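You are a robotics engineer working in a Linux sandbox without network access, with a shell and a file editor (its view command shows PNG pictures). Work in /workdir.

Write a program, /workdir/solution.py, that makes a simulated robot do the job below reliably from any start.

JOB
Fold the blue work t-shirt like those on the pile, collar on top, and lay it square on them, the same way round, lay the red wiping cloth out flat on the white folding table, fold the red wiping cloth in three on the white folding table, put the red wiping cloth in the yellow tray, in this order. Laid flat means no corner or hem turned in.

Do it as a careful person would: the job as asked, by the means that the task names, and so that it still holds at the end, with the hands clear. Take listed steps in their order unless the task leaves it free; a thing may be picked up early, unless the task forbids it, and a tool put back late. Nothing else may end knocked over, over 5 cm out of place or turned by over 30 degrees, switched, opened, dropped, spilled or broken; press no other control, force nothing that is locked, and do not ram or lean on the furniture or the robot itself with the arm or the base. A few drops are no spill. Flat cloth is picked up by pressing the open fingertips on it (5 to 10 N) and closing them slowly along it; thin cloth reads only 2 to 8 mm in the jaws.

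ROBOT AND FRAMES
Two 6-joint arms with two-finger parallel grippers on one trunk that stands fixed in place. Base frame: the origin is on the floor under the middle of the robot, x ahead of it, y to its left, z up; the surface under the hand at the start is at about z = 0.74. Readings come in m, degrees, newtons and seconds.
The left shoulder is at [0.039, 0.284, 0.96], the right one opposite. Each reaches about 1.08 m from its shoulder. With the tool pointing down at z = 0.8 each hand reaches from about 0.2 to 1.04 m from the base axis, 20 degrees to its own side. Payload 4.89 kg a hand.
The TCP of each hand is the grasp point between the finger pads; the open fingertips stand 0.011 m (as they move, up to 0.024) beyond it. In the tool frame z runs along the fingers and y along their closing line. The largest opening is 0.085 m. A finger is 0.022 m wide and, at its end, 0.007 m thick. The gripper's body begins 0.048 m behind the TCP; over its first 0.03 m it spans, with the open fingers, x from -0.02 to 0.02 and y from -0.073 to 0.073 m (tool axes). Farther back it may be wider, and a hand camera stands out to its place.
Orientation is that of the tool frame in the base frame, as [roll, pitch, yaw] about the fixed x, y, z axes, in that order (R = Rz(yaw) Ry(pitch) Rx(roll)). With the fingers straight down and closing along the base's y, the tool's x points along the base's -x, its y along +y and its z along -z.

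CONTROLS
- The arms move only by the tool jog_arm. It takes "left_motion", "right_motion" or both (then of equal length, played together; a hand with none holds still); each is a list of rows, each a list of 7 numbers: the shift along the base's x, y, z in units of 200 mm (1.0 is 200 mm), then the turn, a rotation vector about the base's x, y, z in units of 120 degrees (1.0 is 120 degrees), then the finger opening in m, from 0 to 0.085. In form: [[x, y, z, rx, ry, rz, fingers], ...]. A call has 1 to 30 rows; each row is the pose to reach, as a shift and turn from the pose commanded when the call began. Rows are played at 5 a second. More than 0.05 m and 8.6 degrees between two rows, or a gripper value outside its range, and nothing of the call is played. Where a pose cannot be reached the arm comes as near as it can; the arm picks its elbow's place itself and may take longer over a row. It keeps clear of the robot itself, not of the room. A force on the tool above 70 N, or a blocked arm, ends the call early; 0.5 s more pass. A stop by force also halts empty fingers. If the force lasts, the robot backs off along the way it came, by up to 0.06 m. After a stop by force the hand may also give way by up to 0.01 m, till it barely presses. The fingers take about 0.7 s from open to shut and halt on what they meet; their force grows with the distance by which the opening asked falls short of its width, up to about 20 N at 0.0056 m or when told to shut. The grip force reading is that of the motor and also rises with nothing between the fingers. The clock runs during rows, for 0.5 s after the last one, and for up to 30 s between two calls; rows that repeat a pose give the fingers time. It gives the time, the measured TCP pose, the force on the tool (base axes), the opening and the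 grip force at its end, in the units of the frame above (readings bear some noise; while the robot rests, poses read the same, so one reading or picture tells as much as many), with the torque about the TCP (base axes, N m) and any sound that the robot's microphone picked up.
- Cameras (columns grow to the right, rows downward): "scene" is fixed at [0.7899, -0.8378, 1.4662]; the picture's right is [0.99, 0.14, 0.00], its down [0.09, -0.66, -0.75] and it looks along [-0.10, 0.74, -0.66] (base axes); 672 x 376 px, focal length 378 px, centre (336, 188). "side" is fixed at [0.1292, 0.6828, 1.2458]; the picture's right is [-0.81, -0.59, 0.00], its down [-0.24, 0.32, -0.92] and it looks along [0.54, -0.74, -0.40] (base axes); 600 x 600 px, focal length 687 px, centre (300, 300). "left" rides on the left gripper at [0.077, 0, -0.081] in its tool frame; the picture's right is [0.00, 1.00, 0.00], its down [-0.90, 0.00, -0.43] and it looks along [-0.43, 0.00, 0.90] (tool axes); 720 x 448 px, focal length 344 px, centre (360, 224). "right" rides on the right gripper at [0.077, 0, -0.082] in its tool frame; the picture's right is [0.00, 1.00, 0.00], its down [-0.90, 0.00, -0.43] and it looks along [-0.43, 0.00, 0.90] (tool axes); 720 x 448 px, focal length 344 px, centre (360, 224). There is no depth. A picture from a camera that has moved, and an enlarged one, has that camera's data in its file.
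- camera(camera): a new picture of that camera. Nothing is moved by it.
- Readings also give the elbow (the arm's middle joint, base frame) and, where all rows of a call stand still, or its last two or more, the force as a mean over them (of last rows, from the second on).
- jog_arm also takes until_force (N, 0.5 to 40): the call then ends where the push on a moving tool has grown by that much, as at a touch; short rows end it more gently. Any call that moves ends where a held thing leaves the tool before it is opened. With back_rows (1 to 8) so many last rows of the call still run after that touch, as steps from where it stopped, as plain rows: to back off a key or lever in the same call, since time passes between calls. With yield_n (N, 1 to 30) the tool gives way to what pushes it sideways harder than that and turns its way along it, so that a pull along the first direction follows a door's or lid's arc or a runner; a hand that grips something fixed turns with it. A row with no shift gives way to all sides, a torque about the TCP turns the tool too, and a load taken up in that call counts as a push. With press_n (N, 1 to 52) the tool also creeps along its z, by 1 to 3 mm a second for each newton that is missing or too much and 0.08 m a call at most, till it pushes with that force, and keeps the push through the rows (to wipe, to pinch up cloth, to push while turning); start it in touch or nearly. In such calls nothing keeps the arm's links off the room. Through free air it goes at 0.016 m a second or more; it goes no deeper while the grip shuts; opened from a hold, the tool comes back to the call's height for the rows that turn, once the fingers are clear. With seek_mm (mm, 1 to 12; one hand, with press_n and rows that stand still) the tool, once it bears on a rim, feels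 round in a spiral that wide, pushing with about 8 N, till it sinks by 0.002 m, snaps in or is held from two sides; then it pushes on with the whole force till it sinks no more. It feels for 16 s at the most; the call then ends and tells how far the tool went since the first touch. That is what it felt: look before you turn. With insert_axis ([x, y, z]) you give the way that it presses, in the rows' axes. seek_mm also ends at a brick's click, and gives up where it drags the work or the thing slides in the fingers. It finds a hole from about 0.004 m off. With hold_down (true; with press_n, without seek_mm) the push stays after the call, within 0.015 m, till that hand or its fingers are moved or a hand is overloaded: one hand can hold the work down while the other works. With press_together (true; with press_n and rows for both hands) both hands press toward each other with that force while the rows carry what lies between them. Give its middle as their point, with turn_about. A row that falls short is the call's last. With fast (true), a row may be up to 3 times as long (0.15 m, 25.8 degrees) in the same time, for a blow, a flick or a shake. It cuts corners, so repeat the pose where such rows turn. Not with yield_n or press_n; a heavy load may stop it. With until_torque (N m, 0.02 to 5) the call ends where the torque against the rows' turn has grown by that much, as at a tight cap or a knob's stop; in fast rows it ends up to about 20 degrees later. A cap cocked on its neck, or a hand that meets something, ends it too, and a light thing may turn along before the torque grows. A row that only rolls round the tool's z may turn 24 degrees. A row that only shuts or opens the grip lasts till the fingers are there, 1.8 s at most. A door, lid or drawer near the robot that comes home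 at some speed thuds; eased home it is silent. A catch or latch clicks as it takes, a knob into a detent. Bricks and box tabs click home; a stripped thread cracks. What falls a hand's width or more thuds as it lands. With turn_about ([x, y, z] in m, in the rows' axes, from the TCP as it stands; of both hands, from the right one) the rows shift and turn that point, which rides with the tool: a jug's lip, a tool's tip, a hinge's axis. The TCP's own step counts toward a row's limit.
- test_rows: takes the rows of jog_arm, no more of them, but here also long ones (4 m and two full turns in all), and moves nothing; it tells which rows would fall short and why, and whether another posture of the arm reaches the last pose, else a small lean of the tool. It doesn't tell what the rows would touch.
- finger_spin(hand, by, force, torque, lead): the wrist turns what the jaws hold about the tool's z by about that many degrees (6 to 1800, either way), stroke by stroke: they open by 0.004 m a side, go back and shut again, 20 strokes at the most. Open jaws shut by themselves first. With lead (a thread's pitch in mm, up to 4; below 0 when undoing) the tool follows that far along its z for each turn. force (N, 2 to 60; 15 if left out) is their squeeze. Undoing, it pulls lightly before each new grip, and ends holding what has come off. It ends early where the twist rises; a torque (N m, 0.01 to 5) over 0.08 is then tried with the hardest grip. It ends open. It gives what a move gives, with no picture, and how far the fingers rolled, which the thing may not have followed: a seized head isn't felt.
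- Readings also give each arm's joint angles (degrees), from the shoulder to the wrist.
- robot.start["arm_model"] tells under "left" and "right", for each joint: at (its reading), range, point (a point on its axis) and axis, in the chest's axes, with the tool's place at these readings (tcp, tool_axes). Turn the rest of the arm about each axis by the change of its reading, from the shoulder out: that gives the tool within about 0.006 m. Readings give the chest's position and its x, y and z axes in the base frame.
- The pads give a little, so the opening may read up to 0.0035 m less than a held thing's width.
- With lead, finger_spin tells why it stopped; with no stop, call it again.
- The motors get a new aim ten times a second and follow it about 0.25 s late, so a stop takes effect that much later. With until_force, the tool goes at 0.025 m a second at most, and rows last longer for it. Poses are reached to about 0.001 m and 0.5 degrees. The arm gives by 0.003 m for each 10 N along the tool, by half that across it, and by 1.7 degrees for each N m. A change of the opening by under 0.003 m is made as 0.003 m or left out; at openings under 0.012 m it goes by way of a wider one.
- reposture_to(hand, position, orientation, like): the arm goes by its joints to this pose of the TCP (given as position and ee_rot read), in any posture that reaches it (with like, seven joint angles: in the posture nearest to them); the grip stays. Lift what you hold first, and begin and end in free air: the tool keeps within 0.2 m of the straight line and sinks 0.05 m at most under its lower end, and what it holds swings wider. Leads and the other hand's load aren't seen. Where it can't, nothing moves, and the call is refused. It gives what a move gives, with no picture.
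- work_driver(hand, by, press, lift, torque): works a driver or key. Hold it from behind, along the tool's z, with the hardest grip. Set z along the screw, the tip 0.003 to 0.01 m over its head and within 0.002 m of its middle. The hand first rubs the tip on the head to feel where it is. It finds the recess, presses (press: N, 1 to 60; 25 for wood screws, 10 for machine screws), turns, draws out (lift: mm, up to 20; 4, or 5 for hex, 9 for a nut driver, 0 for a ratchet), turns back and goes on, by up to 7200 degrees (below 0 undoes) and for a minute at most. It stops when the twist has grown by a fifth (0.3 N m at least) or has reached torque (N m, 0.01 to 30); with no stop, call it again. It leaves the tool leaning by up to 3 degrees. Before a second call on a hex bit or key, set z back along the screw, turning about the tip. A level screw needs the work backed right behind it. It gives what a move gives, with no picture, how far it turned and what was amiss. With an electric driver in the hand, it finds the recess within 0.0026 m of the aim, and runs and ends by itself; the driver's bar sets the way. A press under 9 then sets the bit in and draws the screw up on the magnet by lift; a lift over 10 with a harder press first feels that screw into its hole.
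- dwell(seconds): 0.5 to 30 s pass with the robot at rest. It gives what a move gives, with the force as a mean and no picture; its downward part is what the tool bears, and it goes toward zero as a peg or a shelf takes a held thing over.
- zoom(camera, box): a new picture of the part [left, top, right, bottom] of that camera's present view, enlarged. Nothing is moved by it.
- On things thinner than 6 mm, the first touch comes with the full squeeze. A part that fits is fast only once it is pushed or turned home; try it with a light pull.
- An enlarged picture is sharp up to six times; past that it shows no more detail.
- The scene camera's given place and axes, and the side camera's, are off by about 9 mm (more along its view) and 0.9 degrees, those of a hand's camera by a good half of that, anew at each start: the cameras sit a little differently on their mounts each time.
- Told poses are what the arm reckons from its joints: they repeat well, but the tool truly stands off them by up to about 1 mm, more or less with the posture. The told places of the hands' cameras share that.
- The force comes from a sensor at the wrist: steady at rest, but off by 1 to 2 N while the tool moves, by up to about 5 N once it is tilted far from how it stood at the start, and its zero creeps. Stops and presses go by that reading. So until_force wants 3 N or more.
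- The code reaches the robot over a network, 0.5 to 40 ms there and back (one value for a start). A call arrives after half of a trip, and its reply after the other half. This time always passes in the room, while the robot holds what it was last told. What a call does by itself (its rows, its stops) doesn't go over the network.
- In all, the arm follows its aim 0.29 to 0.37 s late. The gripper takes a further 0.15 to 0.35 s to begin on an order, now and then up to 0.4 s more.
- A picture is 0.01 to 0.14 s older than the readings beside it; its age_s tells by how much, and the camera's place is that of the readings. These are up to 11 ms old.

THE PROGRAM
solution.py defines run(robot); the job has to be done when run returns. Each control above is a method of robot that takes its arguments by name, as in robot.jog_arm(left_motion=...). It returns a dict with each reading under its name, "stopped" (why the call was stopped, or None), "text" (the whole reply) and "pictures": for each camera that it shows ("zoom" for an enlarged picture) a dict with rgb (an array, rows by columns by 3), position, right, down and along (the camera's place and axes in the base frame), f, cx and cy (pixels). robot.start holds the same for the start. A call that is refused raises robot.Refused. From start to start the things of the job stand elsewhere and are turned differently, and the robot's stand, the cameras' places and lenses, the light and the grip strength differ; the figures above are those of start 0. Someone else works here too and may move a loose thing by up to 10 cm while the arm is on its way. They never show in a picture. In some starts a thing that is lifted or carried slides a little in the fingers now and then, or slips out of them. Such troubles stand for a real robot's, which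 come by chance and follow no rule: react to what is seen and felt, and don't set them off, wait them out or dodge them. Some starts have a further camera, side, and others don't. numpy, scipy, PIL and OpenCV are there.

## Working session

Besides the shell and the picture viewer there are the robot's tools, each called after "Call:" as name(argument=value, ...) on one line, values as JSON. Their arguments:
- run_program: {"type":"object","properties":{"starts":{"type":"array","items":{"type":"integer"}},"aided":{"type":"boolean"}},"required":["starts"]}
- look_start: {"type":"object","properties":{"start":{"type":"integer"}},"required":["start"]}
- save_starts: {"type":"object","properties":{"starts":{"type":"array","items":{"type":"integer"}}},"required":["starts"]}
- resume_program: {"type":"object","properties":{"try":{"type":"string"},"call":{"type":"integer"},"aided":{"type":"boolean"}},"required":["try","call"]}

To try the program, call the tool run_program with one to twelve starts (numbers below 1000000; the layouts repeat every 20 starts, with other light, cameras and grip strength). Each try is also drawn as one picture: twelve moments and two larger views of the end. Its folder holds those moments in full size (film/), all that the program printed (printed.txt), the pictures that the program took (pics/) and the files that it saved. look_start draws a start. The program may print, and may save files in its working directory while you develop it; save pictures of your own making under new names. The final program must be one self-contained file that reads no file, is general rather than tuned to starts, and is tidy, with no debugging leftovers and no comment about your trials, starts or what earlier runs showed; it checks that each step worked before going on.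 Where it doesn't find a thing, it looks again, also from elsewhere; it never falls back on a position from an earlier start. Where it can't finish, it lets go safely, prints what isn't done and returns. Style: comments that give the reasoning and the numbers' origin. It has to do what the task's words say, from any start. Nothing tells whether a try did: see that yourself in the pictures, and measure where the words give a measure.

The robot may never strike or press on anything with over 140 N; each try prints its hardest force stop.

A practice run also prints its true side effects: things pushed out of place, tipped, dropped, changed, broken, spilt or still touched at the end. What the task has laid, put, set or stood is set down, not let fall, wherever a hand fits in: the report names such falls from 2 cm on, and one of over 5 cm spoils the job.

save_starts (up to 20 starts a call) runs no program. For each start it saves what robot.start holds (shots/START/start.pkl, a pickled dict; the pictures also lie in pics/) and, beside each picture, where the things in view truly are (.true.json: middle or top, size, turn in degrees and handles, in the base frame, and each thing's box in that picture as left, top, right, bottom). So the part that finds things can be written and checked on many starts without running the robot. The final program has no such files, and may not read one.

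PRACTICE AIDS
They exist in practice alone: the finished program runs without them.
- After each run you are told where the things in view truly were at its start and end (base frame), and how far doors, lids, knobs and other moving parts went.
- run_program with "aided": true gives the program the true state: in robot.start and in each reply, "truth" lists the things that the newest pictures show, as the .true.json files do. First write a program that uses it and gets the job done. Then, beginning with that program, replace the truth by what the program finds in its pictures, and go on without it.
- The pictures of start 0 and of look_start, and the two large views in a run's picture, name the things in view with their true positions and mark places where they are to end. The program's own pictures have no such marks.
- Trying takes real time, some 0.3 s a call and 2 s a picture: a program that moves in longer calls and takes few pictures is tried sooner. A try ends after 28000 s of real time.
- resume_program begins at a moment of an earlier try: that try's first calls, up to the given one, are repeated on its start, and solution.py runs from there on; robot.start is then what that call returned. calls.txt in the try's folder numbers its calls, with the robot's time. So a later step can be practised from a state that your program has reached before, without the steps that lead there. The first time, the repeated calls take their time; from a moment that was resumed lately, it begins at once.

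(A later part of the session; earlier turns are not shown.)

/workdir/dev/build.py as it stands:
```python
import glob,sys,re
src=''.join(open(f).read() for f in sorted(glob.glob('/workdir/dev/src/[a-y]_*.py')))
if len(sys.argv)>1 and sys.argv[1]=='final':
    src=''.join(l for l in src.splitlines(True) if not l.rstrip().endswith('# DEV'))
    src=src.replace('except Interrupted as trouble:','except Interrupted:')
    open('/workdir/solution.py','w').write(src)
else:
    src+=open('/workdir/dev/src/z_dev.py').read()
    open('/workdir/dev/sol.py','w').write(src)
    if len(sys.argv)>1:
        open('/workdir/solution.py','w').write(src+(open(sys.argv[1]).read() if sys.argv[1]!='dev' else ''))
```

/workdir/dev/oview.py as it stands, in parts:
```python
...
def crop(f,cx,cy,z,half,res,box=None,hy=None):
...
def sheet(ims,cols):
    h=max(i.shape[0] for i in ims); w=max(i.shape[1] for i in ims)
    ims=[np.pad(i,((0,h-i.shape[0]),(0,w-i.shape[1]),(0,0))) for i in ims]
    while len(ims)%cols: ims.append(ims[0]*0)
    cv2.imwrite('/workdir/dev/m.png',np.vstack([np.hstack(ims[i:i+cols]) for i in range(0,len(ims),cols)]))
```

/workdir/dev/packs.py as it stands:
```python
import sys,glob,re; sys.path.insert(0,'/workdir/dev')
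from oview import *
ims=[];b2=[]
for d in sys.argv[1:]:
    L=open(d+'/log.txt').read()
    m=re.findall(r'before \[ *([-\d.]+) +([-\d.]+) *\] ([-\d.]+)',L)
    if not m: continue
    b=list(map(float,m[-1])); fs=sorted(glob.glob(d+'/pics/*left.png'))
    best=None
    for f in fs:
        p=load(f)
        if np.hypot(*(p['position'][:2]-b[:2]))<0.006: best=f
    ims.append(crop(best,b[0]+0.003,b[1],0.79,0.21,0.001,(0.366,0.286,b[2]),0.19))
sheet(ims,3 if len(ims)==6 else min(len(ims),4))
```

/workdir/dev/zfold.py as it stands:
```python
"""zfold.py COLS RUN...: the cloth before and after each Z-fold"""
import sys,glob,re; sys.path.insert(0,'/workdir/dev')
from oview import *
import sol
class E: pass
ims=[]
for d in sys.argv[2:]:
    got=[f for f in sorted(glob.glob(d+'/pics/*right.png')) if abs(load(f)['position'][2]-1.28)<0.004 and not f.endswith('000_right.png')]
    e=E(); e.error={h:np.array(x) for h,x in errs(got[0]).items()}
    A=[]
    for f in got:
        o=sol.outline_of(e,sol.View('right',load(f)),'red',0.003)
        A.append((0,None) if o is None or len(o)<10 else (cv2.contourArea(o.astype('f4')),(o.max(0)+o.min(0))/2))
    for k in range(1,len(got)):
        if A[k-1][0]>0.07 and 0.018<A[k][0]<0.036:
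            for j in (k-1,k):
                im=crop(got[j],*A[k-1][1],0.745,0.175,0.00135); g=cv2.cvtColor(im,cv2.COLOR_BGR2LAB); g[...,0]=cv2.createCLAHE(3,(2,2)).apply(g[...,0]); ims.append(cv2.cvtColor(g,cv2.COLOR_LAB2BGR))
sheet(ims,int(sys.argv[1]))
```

Call:
run_program(starts=[300,301,302,303,304,305,306,307,308,309,310,311], aided=false)

```text
start 300: the program ran to its end; ended at 333 s after 139 calls; force stops 0; side effects: none; picture: runs/089_start300/film.png
truly, at the start (base frame, m): blue work t-shirt middle [0.668, 0.21, 0.742], its own corners (two of the hem, then the upper outer ends) [[0.301, 0.459, 0.742], [0.301, -0.039, 0.742], [0.85, -0.152, 0.741], [0.85, 0.572, 0.741]], the middle of its top edge [0.982, 0.21, 0.742], 100% lying open; red wiping cloth middle [0.533, -0.16, 0.756], its own corners [[0.472, -0.106, 0.741], [0.426, -0.196, 0.741], [0.664, -0.199, 0.741], [0.529, -0.052, 0.741]], 34% lying open; white folding table top [0.655, 0.212, 0.74], turned 90.0 degrees; wiper tray top [0.839, -0.328, 0.744], turned -83.0 degrees; yellow tray middle [0.839, -0.328, 0.755], turned -83.0 degrees; green lead middle [0.521, -0.56, 0.743]; green plug middle [0.411, -0.528, 0.747], turned 90.0 degrees
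truly, at the end (base frame, m): blue work t-shirt middle [0.462, 0.652, 0.793], its own corners (two of the hem, then the upper outer ends) [[0.607, 0.716, 0.79], [0.613, 0.62, 0.795], [0.54, 0.658, 0.784], [0.546, 0.634, 0.796]], the middle of its top edge [0.64, 0.653, 0.781], 28% lying open; red wiping cloth middle [0.833, -0.327, 0.747], its own corners [[0.709, -0.402, 0.745], [0.97, -0.367, 0.745], [0.954, -0.267, 0.751], [0.696, -0.295, 0.748]], 38% lying open; white folding table top [0.655, 0.212, 0.74], turned 90.0 degrees; wiper tray top [0.833, -0.332, 0.744], turned -84.0 degrees; folded blue t-shirt middle [0.482, 0.642, 0.769], turned -87.0 degrees; folded blue t-shirt middle [0.487, 0.647, 0.75], turned -90.0 degrees

start 301: the program ran to its end; ended at 373 s after 155 calls; force stops 0; side effects: none; picture: runs/089_start301/film.png
truly, at the start (base frame, m): blue work t-shirt middle [0.618, 0.11, 0.742], its own corners (two of the hem, then the upper outer ends) [[0.251, 0.359, 0.742], [0.251, -0.139, 0.742], [0.801, -0.252, 0.741], [0.8, 0.472, 0.741]], the middle of its top edge [0.931, 0.11, 0.742], 100% lying open; red wiping cloth middle [0.483, -0.259, 0.756], its own corners [[0.422, -0.206, 0.741], [0.376, -0.296, 0.741], [0.614, -0.299, 0.741], [0.479, -0.152, 0.741]], 34% lying open; white folding table top [0.605, 0.113, 0.74], turned 90.0 degrees; wiper tray top [0.688, -0.457, 0.744], turned -86.0 degrees; yellow tray middle [0.688, -0.457, 0.755], turned -86.0 degrees
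truly, at the end (base frame, m): blue work t-shirt middle [0.417, 0.557, 0.792], its own corners (two of the hem, then the upper outer ends) [[0.571, 0.631, 0.79], [0.561, 0.528, 0.792], [0.488, 0.592, 0.791], [0.491, 0.536, 0.796]], the middle of its top edge [0.595, 0.56, 0.781], 27% lying open; red wiping cloth middle [0.685, -0.453, 0.747], its own corners [[0.55, -0.511, 0.75], [0.815, -0.512, 0.746], [0.817, -0.404, 0.748], [0.555, -0.413, 0.751]], 40% lying open; white folding table top [0.605, 0.113, 0.74], turned 90.0 degrees; wiper tray top [0.688, -0.459, 0.744], turned -87.0 degrees; folded blue t-shirt middle [0.435, 0.553, 0.769], turned -88.0 degrees; folded blue t-shirt middle [0.441, 0.557, 0.75], turned -91.0 degrees; yellow tray middle [0.688, -0.459, 0.755], turned -87.0 degrees

start 302: the program ran to its end; ended at 314 s after 134 calls; force stops 0; side effects: none; picture: runs/089_start302/film.png
truly, at the start (base frame, m): blue work t-shirt middle [0.618, 0.16, 0.742], its own corners (two of the hem, then the upper outer ends) [[0.251, 0.409, 0.742], [0.251, -0.089, 0.742], [0.8, -0.202, 0.741], [0.8, 0.522, 0.741]], the middle of its top edge [0.932, 0.16, 0.742], 100% lying open; red wiping cloth middle [0.482, -0.21, 0.757], its own corners [[0.422, -0.155, 0.741], [0.376, -0.246, 0.741], [0.614, -0.257, 0.773], [0.478, -0.1, 0.741]], 33% lying open; white folding table top [0.605, 0.162, 0.74], turned 90.0 degrees; wiper tray top [0.755, -0.345, 0.744], turned -90.0 degrees; yellow tray middle [0.755, -0.345, 0.755], turned -90.0 degrees; green lead middle [0.471, -0.61, 0.743]; green plug middle [0.361, -0.578, 0.747], turned 90.0 degrees
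truly, at the end (base frame, m): blue work t-shirt middle [0.417, 0.558, 0.791], its own corners (two of the hem, then the upper outer ends) [[0.566, 0.635, 0.786], [0.572, 0.524, 0.792], [0.49, 0.555, 0.786], [0.492, 0.523, 0.795]], the middle of its top edge [0.597, 0.565, 0.781], 29% lying open; red wiping cloth middle [0.757, -0.34, 0.747], its own corners [[0.627, -0.395, 0.752], [0.884, -0.399, 0.746], [0.889, -0.293, 0.747], [0.627, -0.297, 0.748]], 37% lying open; white folding table top [0.605, 0.162, 0.74], turned 90.0 degrees; wiper tray top [0.756, -0.347, 0.744], turned -90.0 degrees; folded blue t-shirt middle [0.44, 0.551, 0.769], turned -87.0 degrees; folded blue t-shirt middle [0.444, 0.558, 0.75], turned -90.0 degrees; yellow tray middle [0.756, -0.347, 0.755], turned -90.0 degrees

start 303: the program ran to its end; ended at 312 s after 133 calls; force stops 0; side effects: none; picture: runs/089_start303/film.png
truly, at the start (base frame, m): blue work t-shirt middle [0.668, 0.26, 0.742], its own corners (two of the hem, then the upper outer ends) [[0.301, 0.509, 0.742], [0.301, 0.011, 0.742], [0.85, -0.102, 0.741], [0.85, 0.622, 0.741]], the middle of its top edge [0.982, 0.26, 0.742], 100% lying open; red wiping cloth middle [0.532, -0.11, 0.757], its own corners [[0.472, -0.055, 0.741], [0.426, -0.146, 0.741], [0.664, -0.157, 0.773], [0.528, 0.0, 0.741]], 33% lying open; white folding table top [0.655, 0.262, 0.74], turned 90.0 degrees; wiper tray top [0.805, -0.245, 0.744], turned -90.0 degrees; yellow tray middle [0.805, -0.245, 0.755], turned -90.0 degrees
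truly, at the end (base frame, m): blue work t-shirt middle [0.489, 0.713, 0.792], its own corners (two of the hem, then the upper outer ends) [[0.636, 0.786, 0.787], [0.61, 0.682, 0.802], [0.571, 0.701, 0.784], [0.57, 0.683, 0.802]], the middle of its top edge [0.669, 0.721, 0.781], 29% lying open; red wiping cloth middle [0.8, -0.238, 0.747], its own corners [[0.667, -0.288, 0.747], [0.926, -0.299, 0.745], [0.931, -0.196, 0.747], [0.675, -0.185, 0.751]], 36% lying open; white folding table top [0.655, 0.262, 0.74], turned 90.0 degrees; wiper tray top [0.804, -0.247, 0.744], turned -90.0 degrees; folded blue t-shirt middle [0.511, 0.706, 0.769], turned -87.0 degrees; folded blue t-shirt middle [0.516, 0.711, 0.75], turned -90.0 degrees

start 304: the program ran to its end; ended at 627 s after 291 calls; force stops 0; side effects: none; picture: runs/089_start304/film.png
truly, at the start (base frame, m): blue work t-shirt middle [0.618, 0.16, 0.742], its own corners (two of the hem, then the upper outer ends) [[0.251, 0.409, 0.742], [0.251, -0.089, 0.742], [0.8, -0.202, 0.741], [0.8, 0.522, 0.741]], the middle of its top edge [0.932, 0.16, 0.742], 100% lying open; red wiping cloth middle [0.482, -0.21, 0.757], its own corners [[0.422, -0.155, 0.741], [0.376, -0.246, 0.741], [0.614, -0.257, 0.773], [0.478, -0.1, 0.741]], 33% lying open; white folding table top [0.605, 0.162, 0.74], turned 90.0 degrees; wiper tray top [0.755, -0.345, 0.744], turned -90.0 degrees; yellow tray middle [0.755, -0.345, 0.755], turned -90.0 degrees
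truly, at the end (base frame, m): blue work t-shirt middle [0.426, 0.614, 0.792], its own corners (two of the hem, then the upper outer ends) [[0.567, 0.69, 0.801], [0.584, 0.55, 0.788], [0.509, 0.617, 0.786], [0.508, 0.594, 0.796]], the middle of its top edge [0.602, 0.603, 0.781], 28% lying open; red wiping cloth middle [0.76, -0.34, 0.748], its own corners [[0.892, -0.402, 0.749], [0.628, -0.388, 0.745], [0.629, -0.294, 0.761], [0.876, -0.298, 0.771]], 38% lying open; white folding table top [0.605, 0.162, 0.74], turned 90.0 degrees; wiper tray top [0.754, -0.347, 0.744], turned -90.0 degrees; folded blue t-shirt middle [0.447, 0.606, 0.769], turned -90.0 degrees; folded blue t-shirt middle [0.452, 0.611, 0.75], turned -93.0 degrees; yellow tray middle [0.754, -0.347, 0.755], turned -90.0 degrees

start 305: the program ran to its end; ended at 382 s after 161 calls; force stops 0; side effects: none; picture: runs/089_start305/film.png
truly, at the start (base frame, m): blue work t-shirt middle [0.618, 0.16, 0.742], its own corners (two of the hem, then the upper outer ends) [[0.251, 0.409, 0.742], [0.251, -0.089, 0.742], [0.801, -0.202, 0.741], [0.8, 0.522, 0.741]], the middle of its top edge [0.931, 0.16, 0.742], 100% lying open; red wiping cloth middle [0.482, -0.21, 0.757], its own corners [[0.422, -0.155, 0.741], [0.376, -0.246, 0.741], [0.614, -0.257, 0.773], [0.478, -0.1, 0.741]], 33% lying open; white folding table top [0.605, 0.163, 0.74], turned 90.0 degrees; wiper tray top [0.755, -0.345, 0.744], turned -90.0 degrees; yellow tray middle [0.755, -0.345, 0.755], turned -90.0 degrees; green lead middle [0.471, -0.61, 0.743]; folded blue t-shirt middle [0.434, 0.584, 0.769], turned -88.0 degrees
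truly, at the end (base frame, m): blue work t-shirt middle [0.41, 0.58, 0.793], its own corners (two of the hem, then the upper outer ends) [[0.559, 0.677, 0.786], [0.574, 0.492, 0.79], [0.501, 0.589, 0.784], [0.497, 0.565, 0.805]], the middle of its top edge [0.586, 0.585, 0.781], 29% lying open; red wiping cloth middle [0.757, -0.341, 0.747], its own corners [[0.888, -0.298, 0.753], [0.627, -0.288, 0.745], [0.624, -0.401, 0.748], [0.889, -0.403, 0.745]], 39% lying open; white folding table top [0.605, 0.163, 0.74], turned 90.0 degrees; wiper tray top [0.756, -0.345, 0.744], turned -90.0 degrees; folded blue t-shirt middle [0.43, 0.578, 0.769], turned -87.0 degrees; folded blue t-shirt middle [0.435, 0.582, 0.75], turned -89.0 degrees; yellow tray middle [0.756, -0.345, 0.755], turned -90.0 degrees

start 306: the program ran to its end; ended at 314 s after 136 calls; force stops 0; side effects: none; picture: runs/089_start306/film.png
truly, at the start (base frame, m): blue work t-shirt middle [0.618, 0.16, 0.742], its own corners (two of the hem, then the upper outer ends) [[0.251, 0.409, 0.742], [0.251, -0.089, 0.742], [0.801, -0.202, 0.741], [0.8, 0.522, 0.741]], the middle of its top edge [0.931, 0.16, 0.742], 100% lying open; red wiping cloth middle [0.481, -0.21, 0.757], its own corners [[0.422, -0.155, 0.741], [0.376, -0.246, 0.741], [0.612, -0.251, 0.773], [0.479, -0.102, 0.741]], 33% lying open; white folding table top [0.605, 0.163, 0.74], turned 90.0 degrees; wiper tray top [0.776, -0.336, 0.744], turned -89.0 degrees; yellow tray middle [0.776, -0.336, 0.755], turned -89.0 degrees
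truly, at the end (base frame, m): blue work t-shirt middle [0.428, 0.609, 0.791], its own corners (two of the hem, then the upper outer ends) [[0.569, 0.661, 0.789], [0.576, 0.566, 0.788], [0.513, 0.587, 0.784], [0.512, 0.617, 0.806]], the middle of its top edge [0.603, 0.609, 0.786], 28% lying open; red wiping cloth middle [0.772, -0.331, 0.747], its own corners [[0.902, -0.285, 0.749], [0.641, -0.281, 0.747], [0.638, -0.39, 0.745], [0.901, -0.389, 0.745]], 37% lying open; white folding table top [0.605, 0.163, 0.74], turned 90.0 degrees; wiper tray top [0.775, -0.338, 0.744], turned -90.0 degrees; folded blue t-shirt middle [0.448, 0.603, 0.769], turned -89.0 degrees; folded blue t-shirt middle [0.454, 0.608, 0.75], turned -92.0 degrees; yellow tray middle [0.775, -0.338, 0.755], turned -90.0 degrees

start 307: the program ran to its end; ended at 332 s after 148 calls; force stops 0; side effects: none; picture: runs/089_start307/film.png
truly, at the start (base frame, m): blue work t-shirt middle [0.618, 0.21, 0.742], its own corners (two of the hem, then the upper outer ends) [[0.251, 0.459, 0.742], [0.251, -0.039, 0.742], [0.8, -0.152, 0.741], [0.8, 0.572, 0.741]], the middle of its top edge [0.932, 0.21, 0.742], 100% lying open; red wiping cloth middle [0.482, -0.16, 0.757], its own corners [[0.422, -0.105, 0.741], [0.376, -0.196, 0.741], [0.614, -0.207, 0.773], [0.478, -0.05, 0.741]], 33% lying open; white folding table top [0.605, 0.212, 0.74], turned 90.0 degrees; wiper tray top [0.755, -0.295, 0.744], turned -90.0 degrees; yellow tray middle [0.755, -0.295, 0.755], turned -90.0 degrees
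truly, at the end (base frame, m): blue work t-shirt middle [0.41, 0.652, 0.791], its own corners (two of the hem, then the upper outer ends) [[0.554, 0.733, 0.787], [0.556, 0.635, 0.791], [0.489, 0.659, 0.784], [0.489, 0.634, 0.8]], the middle of its top edge [0.59, 0.668, 0.781], 28% lying open; red wiping cloth middle [0.755, -0.289, 0.747], its own corners [[0.627, -0.357, 0.745], [0.888, -0.339, 0.746], [0.886, -0.24, 0.748], [0.631, -0.231, 0.745]], 40% lying open; white folding table top [0.605, 0.212, 0.74], turned 90.0 degrees; wiper tray top [0.754, -0.295, 0.744], turned -90.0 degrees; folded blue t-shirt middle [0.434, 0.644, 0.769], turned -85.0 degrees; folded blue t-shirt middle [0.44, 0.65, 0.75], turned -87.0 degrees; yellow tray middle [0.754, -0.295, 0.755], turned -90.0 degrees

start 308: the program ran to its end; ended at 352 s after 145 calls; force stops 0; side effects: none; picture: runs/089_start308/film.png
truly, at the start (base frame, m): blue work t-shirt middle [0.618, 0.06, 0.742], its own corners (two of the hem, then the upper outer ends) [[0.251, 0.309, 0.742], [0.251, -0.189, 0.742], [0.8, -0.302, 0.741], [0.8, 0.422, 0.741]], the middle of its top edge [0.932, 0.06, 0.742], 100% lying open; red wiping cloth middle [0.482, -0.31, 0.757], its own corners [[0.422, -0.255, 0.741], [0.376, -0.346, 0.741], [0.614, -0.357, 0.773], [0.478, -0.2, 0.741]], 33% lying open; white folding table top [0.605, 0.062, 0.74], turned 90.0 degrees; wiper tray top [0.755, -0.445, 0.744], turned -90.0 degrees; yellow tray middle [0.755, -0.445, 0.755], turned -90.0 degrees; green lead middle [0.471, -0.71, 0.743]; green plug middle [0.361, -0.678, 0.747], turned 90.0 degrees
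truly, at the end (base frame, m): blue work t-shirt middle [0.423, 0.47, 0.792], its own corners (two of the hem, then the upper outer ends) [[0.563, 0.538, 0.796], [0.577, 0.435, 0.794], [0.497, 0.479, 0.788], [0.504, 0.463, 0.804]], the middle of its top edge [0.599, 0.471, 0.781], 28% lying open; red wiping cloth middle [0.753, -0.437, 0.747], its own corners [[0.88, -0.382, 0.747], [0.62, -0.393, 0.749], [0.626, -0.507, 0.75], [0.891, -0.486, 0.745]], 39% lying open; white folding table top [0.605, 0.062, 0.74], turned 90.0 degrees; wiper tray top [0.755, -0.448, 0.744], turned -90.0 degrees; folded blue t-shirt middle [0.439, 0.469, 0.769], turned -86.0 degrees; folded blue t-shirt middle [0.444, 0.472, 0.75], turned -88.0 degrees; yellow tray middle [0.755, -0.448, 0.755], turned -90.0 degrees

start 309: the program ran to its end; ended at 395 s after 166 calls; force stops 0; side effects: none; picture: runs/089_start309/film.png
truly, at the start (base frame, m): blue work t-shirt middle [0.568, 0.11, 0.742], its own corners (two of the hem, then the upper outer ends) [[0.201, 0.359, 0.742], [0.201, -0.139, 0.742], [0.75, -0.252, 0.741], [0.75, 0.472, 0.741]], the middle of its top edge [0.882, 0.11, 0.742], 100% lying open; red wiping cloth middle [0.433, -0.26, 0.756], its own corners [[0.372, -0.206, 0.741], [0.326, -0.296, 0.741], [0.564, -0.299, 0.741], [0.429, -0.152, 0.741]], 34% lying open; white folding table top [0.555, 0.112, 0.74], turned 90.0 degrees; wiper tray top [0.762, -0.474, 0.744], turned 5.0 degrees; yellow tray middle [0.762, -0.474, 0.755], turned 5.0 degrees; green lead middle [0.421, -0.66, 0.743]; green plug middle [0.311, -0.628, 0.747], turned 90.0 degrees
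truly, at the end (base frame, m): blue work t-shirt middle [0.366, 0.53, 0.791], its own corners (two of the hem, then the upper outer ends) [[0.509, 0.59, 0.789], [0.514, 0.512, 0.791], [0.455, 0.535, 0.784], [0.443, 0.488, 0.795]], the middle of its top edge [0.544, 0.535, 0.781], 29% lying open; red wiping cloth middle [0.773, -0.471, 0.747], its own corners [[0.838, -0.589, 0.756], [0.806, -0.336, 0.749], [0.695, -0.354, 0.753], [0.737, -0.609, 0.745]], 38% lying open; white folding table top [0.555, 0.112, 0.74], turned 90.0 degrees; wiper tray top [0.764, -0.476, 0.744], turned 5.0 degrees; folded blue t-shirt middle [0.385, 0.525, 0.769], turned -88.0 degrees; folded blue t-shirt middle [0.39, 0.53, 0.75], turned -91.0 degrees; yellow tray middle [0.764, -0.476, 0.755], turned 5.0 degrees

start 310: the program ran to its end; ended at 318 s after 132 calls; force stops 0; side effects: none; picture: runs/089_start310/film.png
truly, at the start (base frame, m): blue work t-shirt middle [0.668, 0.16, 0.742], its own corners (two of the hem, then the upper outer ends) [[0.301, 0.409, 0.742], [0.301, -0.089, 0.742], [0.851, -0.202, 0.741], [0.85, 0.522, 0.741]], the middle of its top edge [0.981, 0.16, 0.742], 100% lying open; red wiping cloth middle [0.532, -0.21, 0.757], its own corners [[0.472, -0.155, 0.741], [0.426, -0.246, 0.741], [0.664, -0.257, 0.773], [0.528, -0.1, 0.741]], 33% lying open; white folding table top [0.655, 0.163, 0.74], turned 90.0 degrees; wiper tray top [0.805, -0.345, 0.744], turned -90.0 degrees; yellow tray middle [0.805, -0.345, 0.755], turned -90.0 degrees; green lead middle [0.521, -0.61, 0.743]; green plug middle [0.411, -0.578, 0.747], turned 90.0 degrees; green plug middle [0.411, -0.642, 0.747], turned 90.0 degrees
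truly, at the end (base frame, m): blue work t-shirt middle [0.482, 0.576, 0.793], its own corners (two of the hem, then the upper outer ends) [[0.619, 0.632, 0.798], [0.626, 0.552, 0.79], [0.576, 0.604, 0.795], [0.565, 0.559, 0.803]], the middle of its top edge [0.657, 0.593, 0.789], 28% lying open; red wiping cloth middle [0.802, -0.344, 0.748], its own corners [[0.932, -0.3, 0.753], [0.677, -0.29, 0.747], [0.665, -0.4, 0.745], [0.932, -0.405, 0.745]], 38% lying open; white folding table top [0.655, 0.163, 0.74], turned 90.0 degrees; wiper tray top [0.805, -0.346, 0.744], turned -90.0 degrees; folded blue t-shirt middle [0.499, 0.571, 0.769], turned -85.0 degrees; folded blue t-shirt middle [0.505, 0.576, 0.75], turned -88.0 degrees

start 311: the program ran to its end; ended at 337 s after 147 calls; force stops 0; side effects: none; picture: runs/089_start311/film.png
truly, at the start (base frame, m): blue work t-shirt middle [0.568, 0.16, 0.742], its own corners (two of the hem, then the upper outer ends) [[0.201, 0.409, 0.742], [0.201, -0.089, 0.742], [0.751, -0.202, 0.741], [0.75, 0.522, 0.741]], the middle of its top edge [0.881, 0.16, 0.742], 100% lying open; red wiping cloth middle [0.433, -0.209, 0.756], its own corners [[0.372, -0.156, 0.741], [0.326, -0.246, 0.741], [0.564, -0.249, 0.741], [0.429, -0.102, 0.741]], 34% lying open; white folding table top [0.555, 0.163, 0.74], turned 90.0 degrees; wiper tray top [0.735, -0.417, 0.744], turned -94.0 degrees; yellow tray middle [0.735, -0.417, 0.755], turned -94.0 degrees
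truly, at the end (base frame, m): blue work t-shirt middle [0.371, 0.604, 0.792], its own corners (two of the hem, then the upper outer ends) [[0.523, 0.711, 0.788], [0.515, 0.583, 0.791], [0.452, 0.595, 0.787], [0.452, 0.574, 0.799]], the middle of its top edge [0.549, 0.614, 0.781], 28% lying open; red wiping cloth middle [0.733, -0.407, 0.747], its own corners [[0.604, -0.462, 0.745], [0.862, -0.466, 0.745], [0.852, -0.372, 0.771], [0.602, -0.357, 0.747]], 38% lying open; white folding table top [0.555, 0.163, 0.74], turned 90.0 degrees; wiper tray top [0.728, -0.418, 0.744], turned -94.0 degrees; folded blue t-shirt middle [0.395, 0.6, 0.769], turned -86.0 degrees; folded blue t-shirt middle [0.401, 0.605, 0.75], turned -89.0 degrees; yellow tray middle [0.728, -0.418, 0.755], turned -94.0 degrees
```

```bash
cd /workdir; python3 dev/cl.py runs/089_*; for d in runs/089_*; do echo $d $(grep -h '^pleat\|^square\|^trouble' $d/log.txt | tr '\n' ' ') $(cat $d/printed.txt); done; cd dev; python3 build.py; cd ..; python3 dev/packs.py runs/089_*
```

```text
start300 249 L-16 586 S 645 S 749c1.5 S 764c1.4 R-5 761c1.4 289f97 289f97 g6/8 g6/6 268f96
start301 244 L-19 671 S 741c2.8 S 745c2.2 S 748c2.7 L+18 754c2.0 S 754c1.8 R0 749c1.9 284f97 284f97 g6/7 g6/6 269f96
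start302 244 495 L+24 563 S 746c2.0 R-77 748c1.8 287f93 287f93 g10/8 g7/7 267f95
start303 245 413 L+24 560 S 752c0.9 R-75 754c1.4 282f95 282f94 g8/8 g6/7 265f94
start304 243 472 L+24 685 S 746c3.2 S 749c3.7 S 753c3.0 L-21 688 S 754c3.6 S 755c3.9 S 757c3.2 B-1 757c3.8 L+21 688 S 757c4.5 S 758c4.6 S 758c3.8 B-1 764c3.8 <flip> L+21 610 S 619 S 619 L+21 569 S 744c3.0 S 743c3.1 S 745c3.1 B1 758c1.8 R-87 755c2.4 289f96 290f96 g10/8 g7/7 270f95
start305 241 343 L-15 435 <turn> R88 440 L-20 676 S 756c1.1 R89 755c1.1 292f95 292f95 g10/8 g10/7 276f96
start306 239 551 L+24 739c1.1 S 753c1.2 R84 752c1.2 286f96 286f96 g7/8 g6/6 272f95
start307 243 282 L+19 503 S 694 S 750c1.2 R-83 748c1.0 270f92 270f91 g5/8 g3/7 289f92
start308 243 325 L+18 423 L-21 745c1.7 S 753c1.4 R83 755c1.4 286f96 286f96 g7/11 g6/6 276f96
start309 247 L-16 597 S 663 S 671 S 667 <turn> R88 673 L+21 664 S 756c1.6 R86 754c1.6 284f96 285f96 g8/8 g8/6 267f94
start310 242 464 L+22 700 S 754c1.9 R88 752c2.2 285f97 285f98 g7/6 g6/6 271f94
start311 245 L-17 593 S 655 S 747c1.7 R-1 747c1.8 286f96 286f96 g8/12 g6/8 265f95
runs/089_start300 pleat 0.09114486 square 0.009
runs/089_start301 pleat 0.1043278 square 0.012
runs/089_start302 pleat 0.06986958 square 0.008
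runs/089_start303 pleat 0.10355055 square 0.01
runs/089_start304 pleat 0.11153394 square 0.01
runs/089_start305 pleat 0.108891785 square 0.011
runs/089_start306 pleat 0.13332736 square 0.006
runs/089_start307 pleat 0.09979665 square 0.009
runs/089_start308 pleat 0.100296855 square 0.007
runs/089_start309 pleat 0.08257103 square 0.009
runs/089_start310 pleat 0.0971635 square 0.008
runs/089_start311 pleat 0.16557491 pleat 0.098677635 square 0.007
```

View /workdir/dev/m.png

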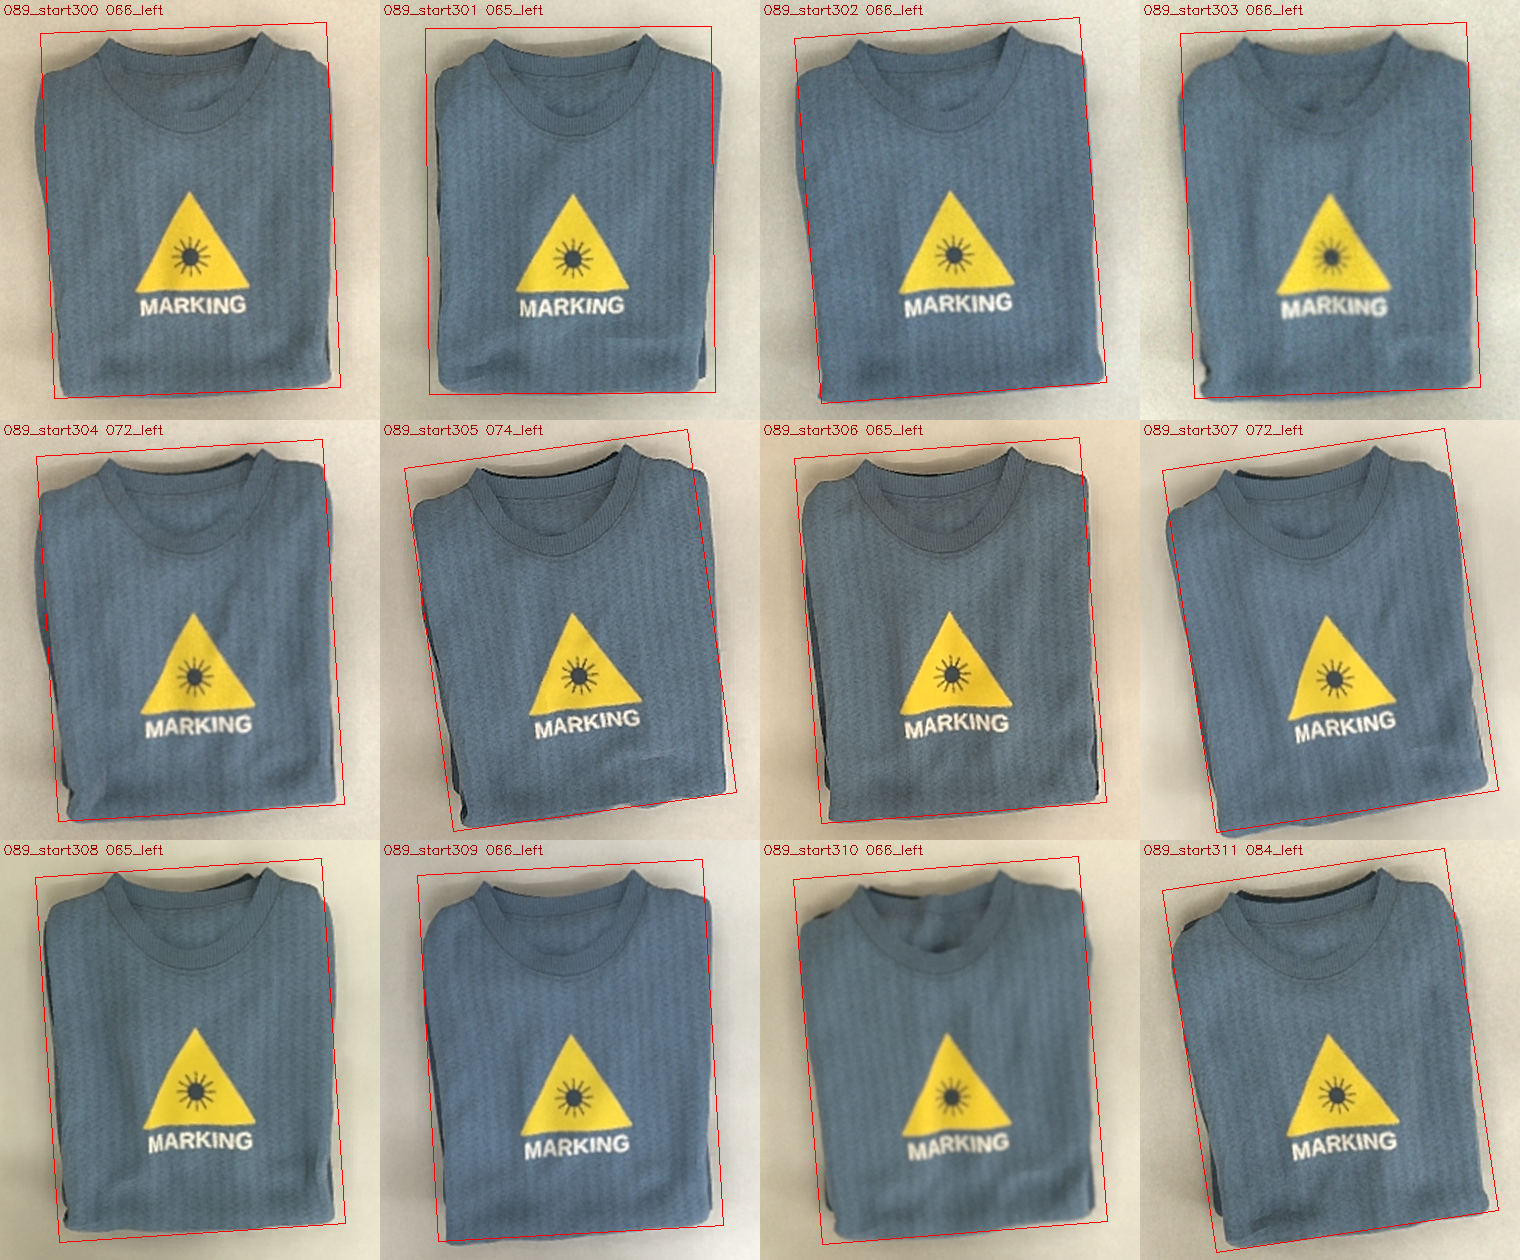

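```bash
cd /workdir/dev; python3 zfold.py 6 ../runs/089_*; cp m.png m1.png; python3 strips.py 6 ../runs/089_*
```

```text
(no output)
```

View /workdir/dev/m1.png

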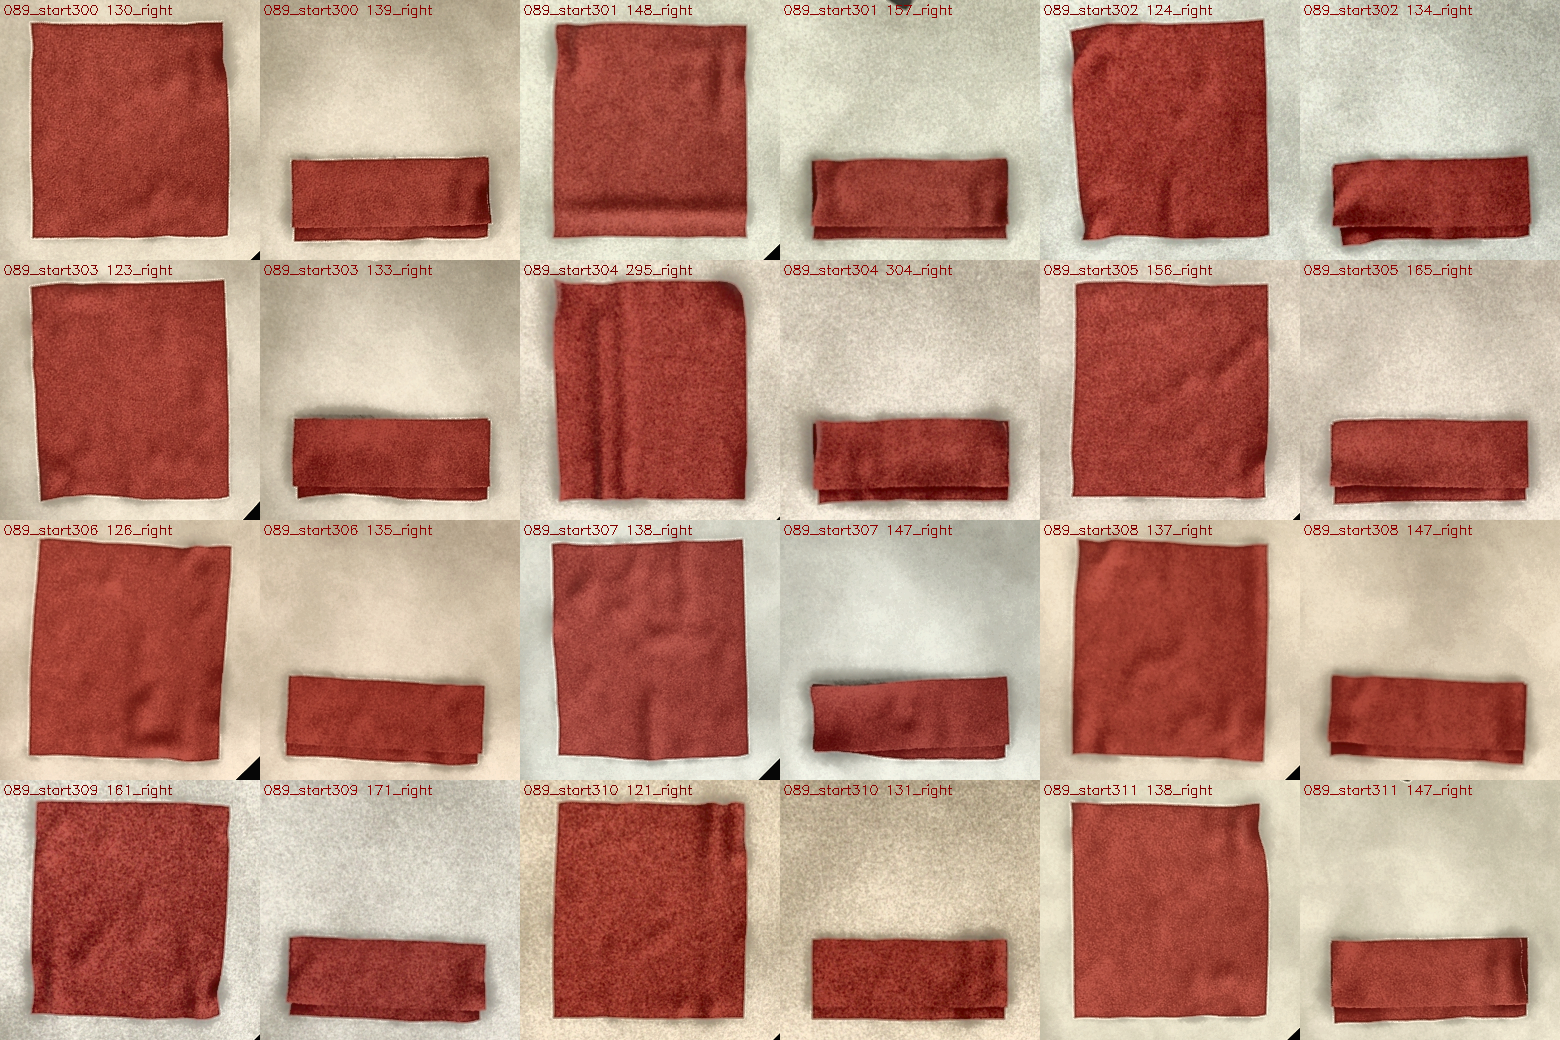

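View /workdir/dev/m.png

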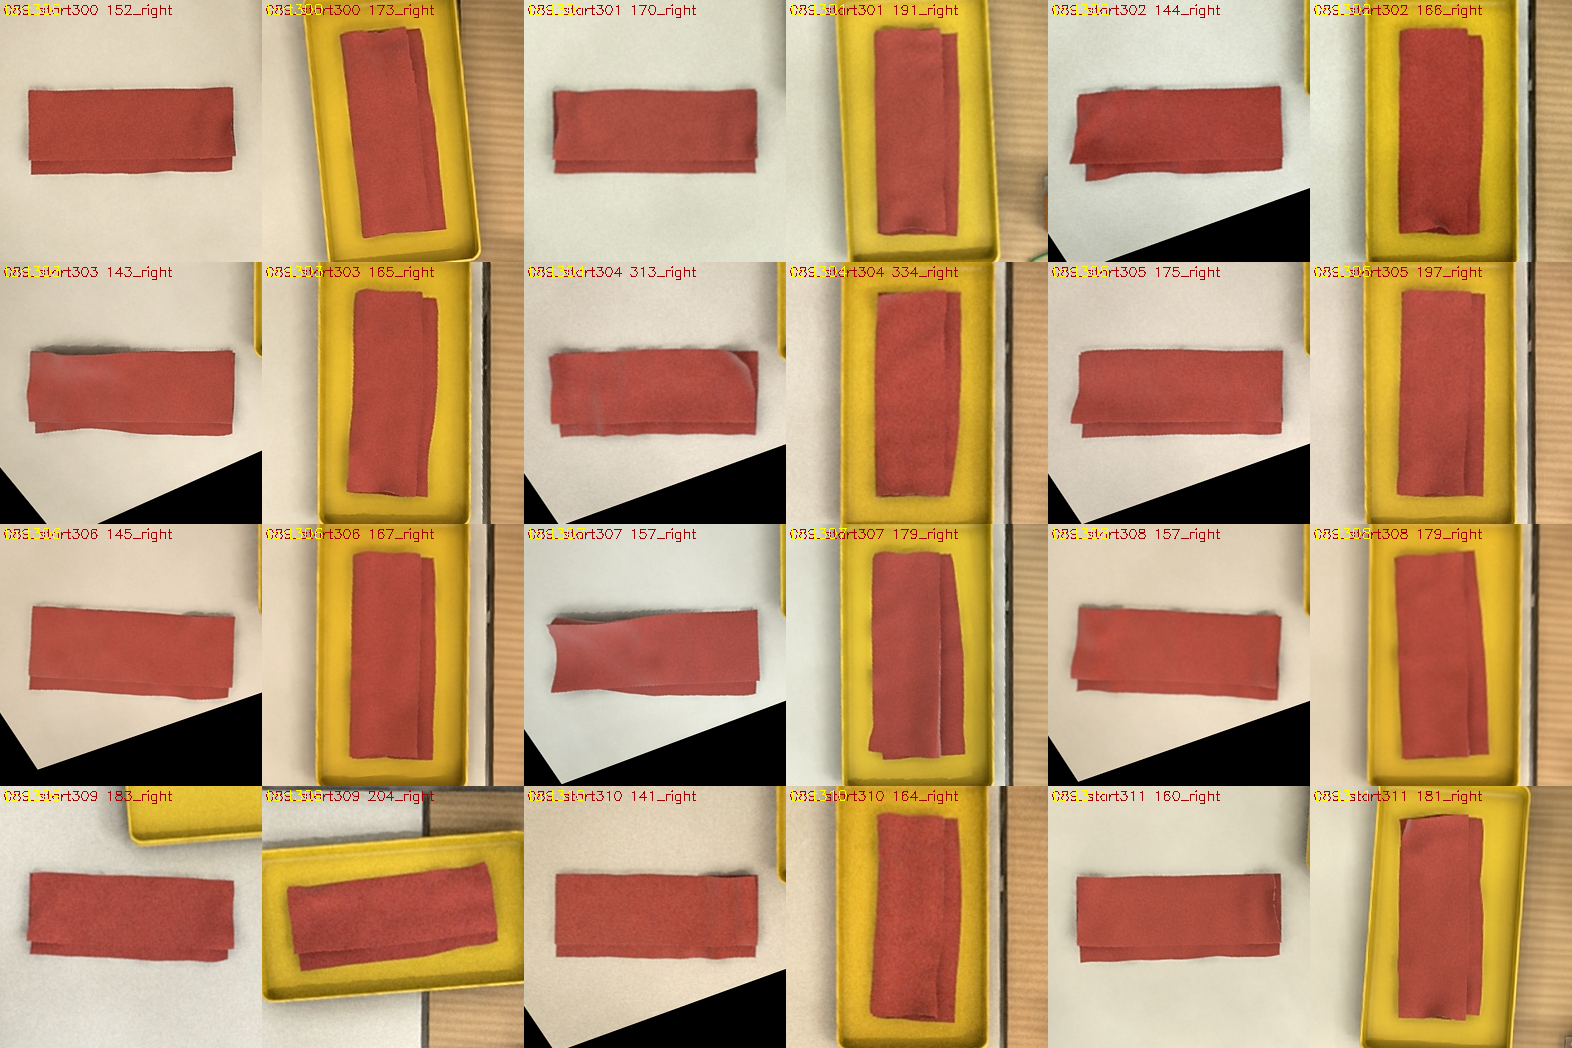

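```bash
cd /workdir/dev; ls ../runs/089_start304/pics | grep right.png | tail -12; grep '^cloth' ../runs/089_start304/log.txt | tail -7 | cut -c1-170; cat oview.py | head -40
```

```text
264_right.png
272_right.png
279_right.png
286_right.png
295_right.png
304_right.png
306_right.png
313_right.png
316_right.png
326_right.png
334_right.png
336_right.png
cloth [0.503 0.12 ] area 0.0743 box 0. 0.256 0.298 fill 0.974 shade 0 corners 0.7 0.8 0.9 3.1
cloth [0.504 0.003] area 0.0745 box -1.5 0.257 0.299 fill 0.969 shade 0 corners 0.9 0.9 1.1 3.1
cloth [0.568 0.066] area 0.0758 box -2.75 0.262 0.297 fill 0.972 shade 0 corners 0.6 0.8 0.9 1.8
cloth [0.553 0.063] area 0.0755 box 0.75 0.298 0.262 fill 0.966 shade 0 corners 0.8 1.4 1.5 2.4
cloth [0.459 0.062] area 0.0289 box 0.5 0.113 0.267 fill 0.96 shade 0 corners 1.2 1.3 1.3 2.3
cloth [0.458 0.062] area 0.0290 box 0.5 0.113 0.266 fill 0.961 shade 0 corners 1.1 1.3 2.1
cloth [ 0.763 -0.347] area 0.0270 box 0. 0.264 0.108 fill 0.946 shade 0 corners
"""oview.py z half res cols file:cx:cy ...   calibrated ortho crops"""
import sys,re,os; sys.path.insert(0,'/workdir/dev')
from ortho import load
import numpy as np,cv2
from scipy.spatial.transform import Rotation
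def errs(f):
    d=os.path.dirname(os.path.dirname(f))
    try: return eval([l for l in open(d+'/log.txt') if l.startswith('errors')][-1][7:])
    except Exception: return {'left':[0]*6,'right':[0]*6}
def crop(f,cx,cy,z,half,res,box=None,hy=None):
    p=load(f); e=np.array(errs(f).get(f[:-4].split('_')[-1],[0]*6))
    A=np.array([p['right'],p['down'],p['along']]); pos=p['position']+e[:3]@A; A=Rotation.from_rotvec(e[3:]).as_matrix()@A
    hy=hy or half
    X,Y=np.meshgrid(np.arange(cx+half,cx-half+1e-9,-res),np.arange(cy+hy,cy-hy+1e-9,-res),indexing='ij')
    D=(np.dstack([X,Y,np.full_like(X,z)])-pos)@A.T
    u=p['cx']-.5+p['f']*D[...,0]/D[...,2]; v=p['cy']-.5+p['f']*D[...,1]/D[...,2]
    im=cv2.remap(p['rgb'],u.astype('f4'),v.astype('f4'),cv2.INTER_CUBIC)[...,::-1]
    im=np.clip(im*(225/np.percentile(im,97)),0,255); im=(255*(im/255.)**0.85).astype(np.uint8).copy()
    if box:
        L,W,yaw=box; c,s=np.cos(np.radians(yaw)),np.sin(np.radians(yaw))
        pts=[((hy-(a*L/2*s+b*W/2*c))/res,(half-(a*L/2*c-b*W/2*s))/res) for a,b in((1,1),(1,-1),(-1,-1),(-1,1))]
        cv2.polylines(im,[np.round(pts).astype(np.int32)],True,(0,0,255),1)
    cv2.putText(im,f.split('/')[-3]+' '+os.path.basename(f)[:-4],(3,14),0,0.45,(0,0,160),1)
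    return im
def sheet(ims,cols):
    h=max(i.shape[0] for i in ims); w=max(i.shape[1] for i in ims)
    ims=[np.pad(i,((0,h-i.shape[0]),(0,w-i.shape[1]),(0,0))) for i in ims]
    while len(ims)%cols: ims.append(ims[0]*0)
    cv2.imwrite('/workdir/dev/m.png',np.vstack([np.hstack(ims[i:i+cols]) for i in range(0,len(ims),cols)]))
```

```bash
cd /workdir/dev; python3 - <<'EOF'
from oview import *
d='../runs/089_start304/pics/'
sheet([crop(d+'279_right.png',0.504,0.003,0.743,0.18,0.0008),crop(d+'286_right.png',0.568,0.066,0.743,0.18,0.0008),crop(d+'295_right.png',0.553,0.063,0.743,0.18,0.0008)],3)
EOF
```

```text
(no output)
```

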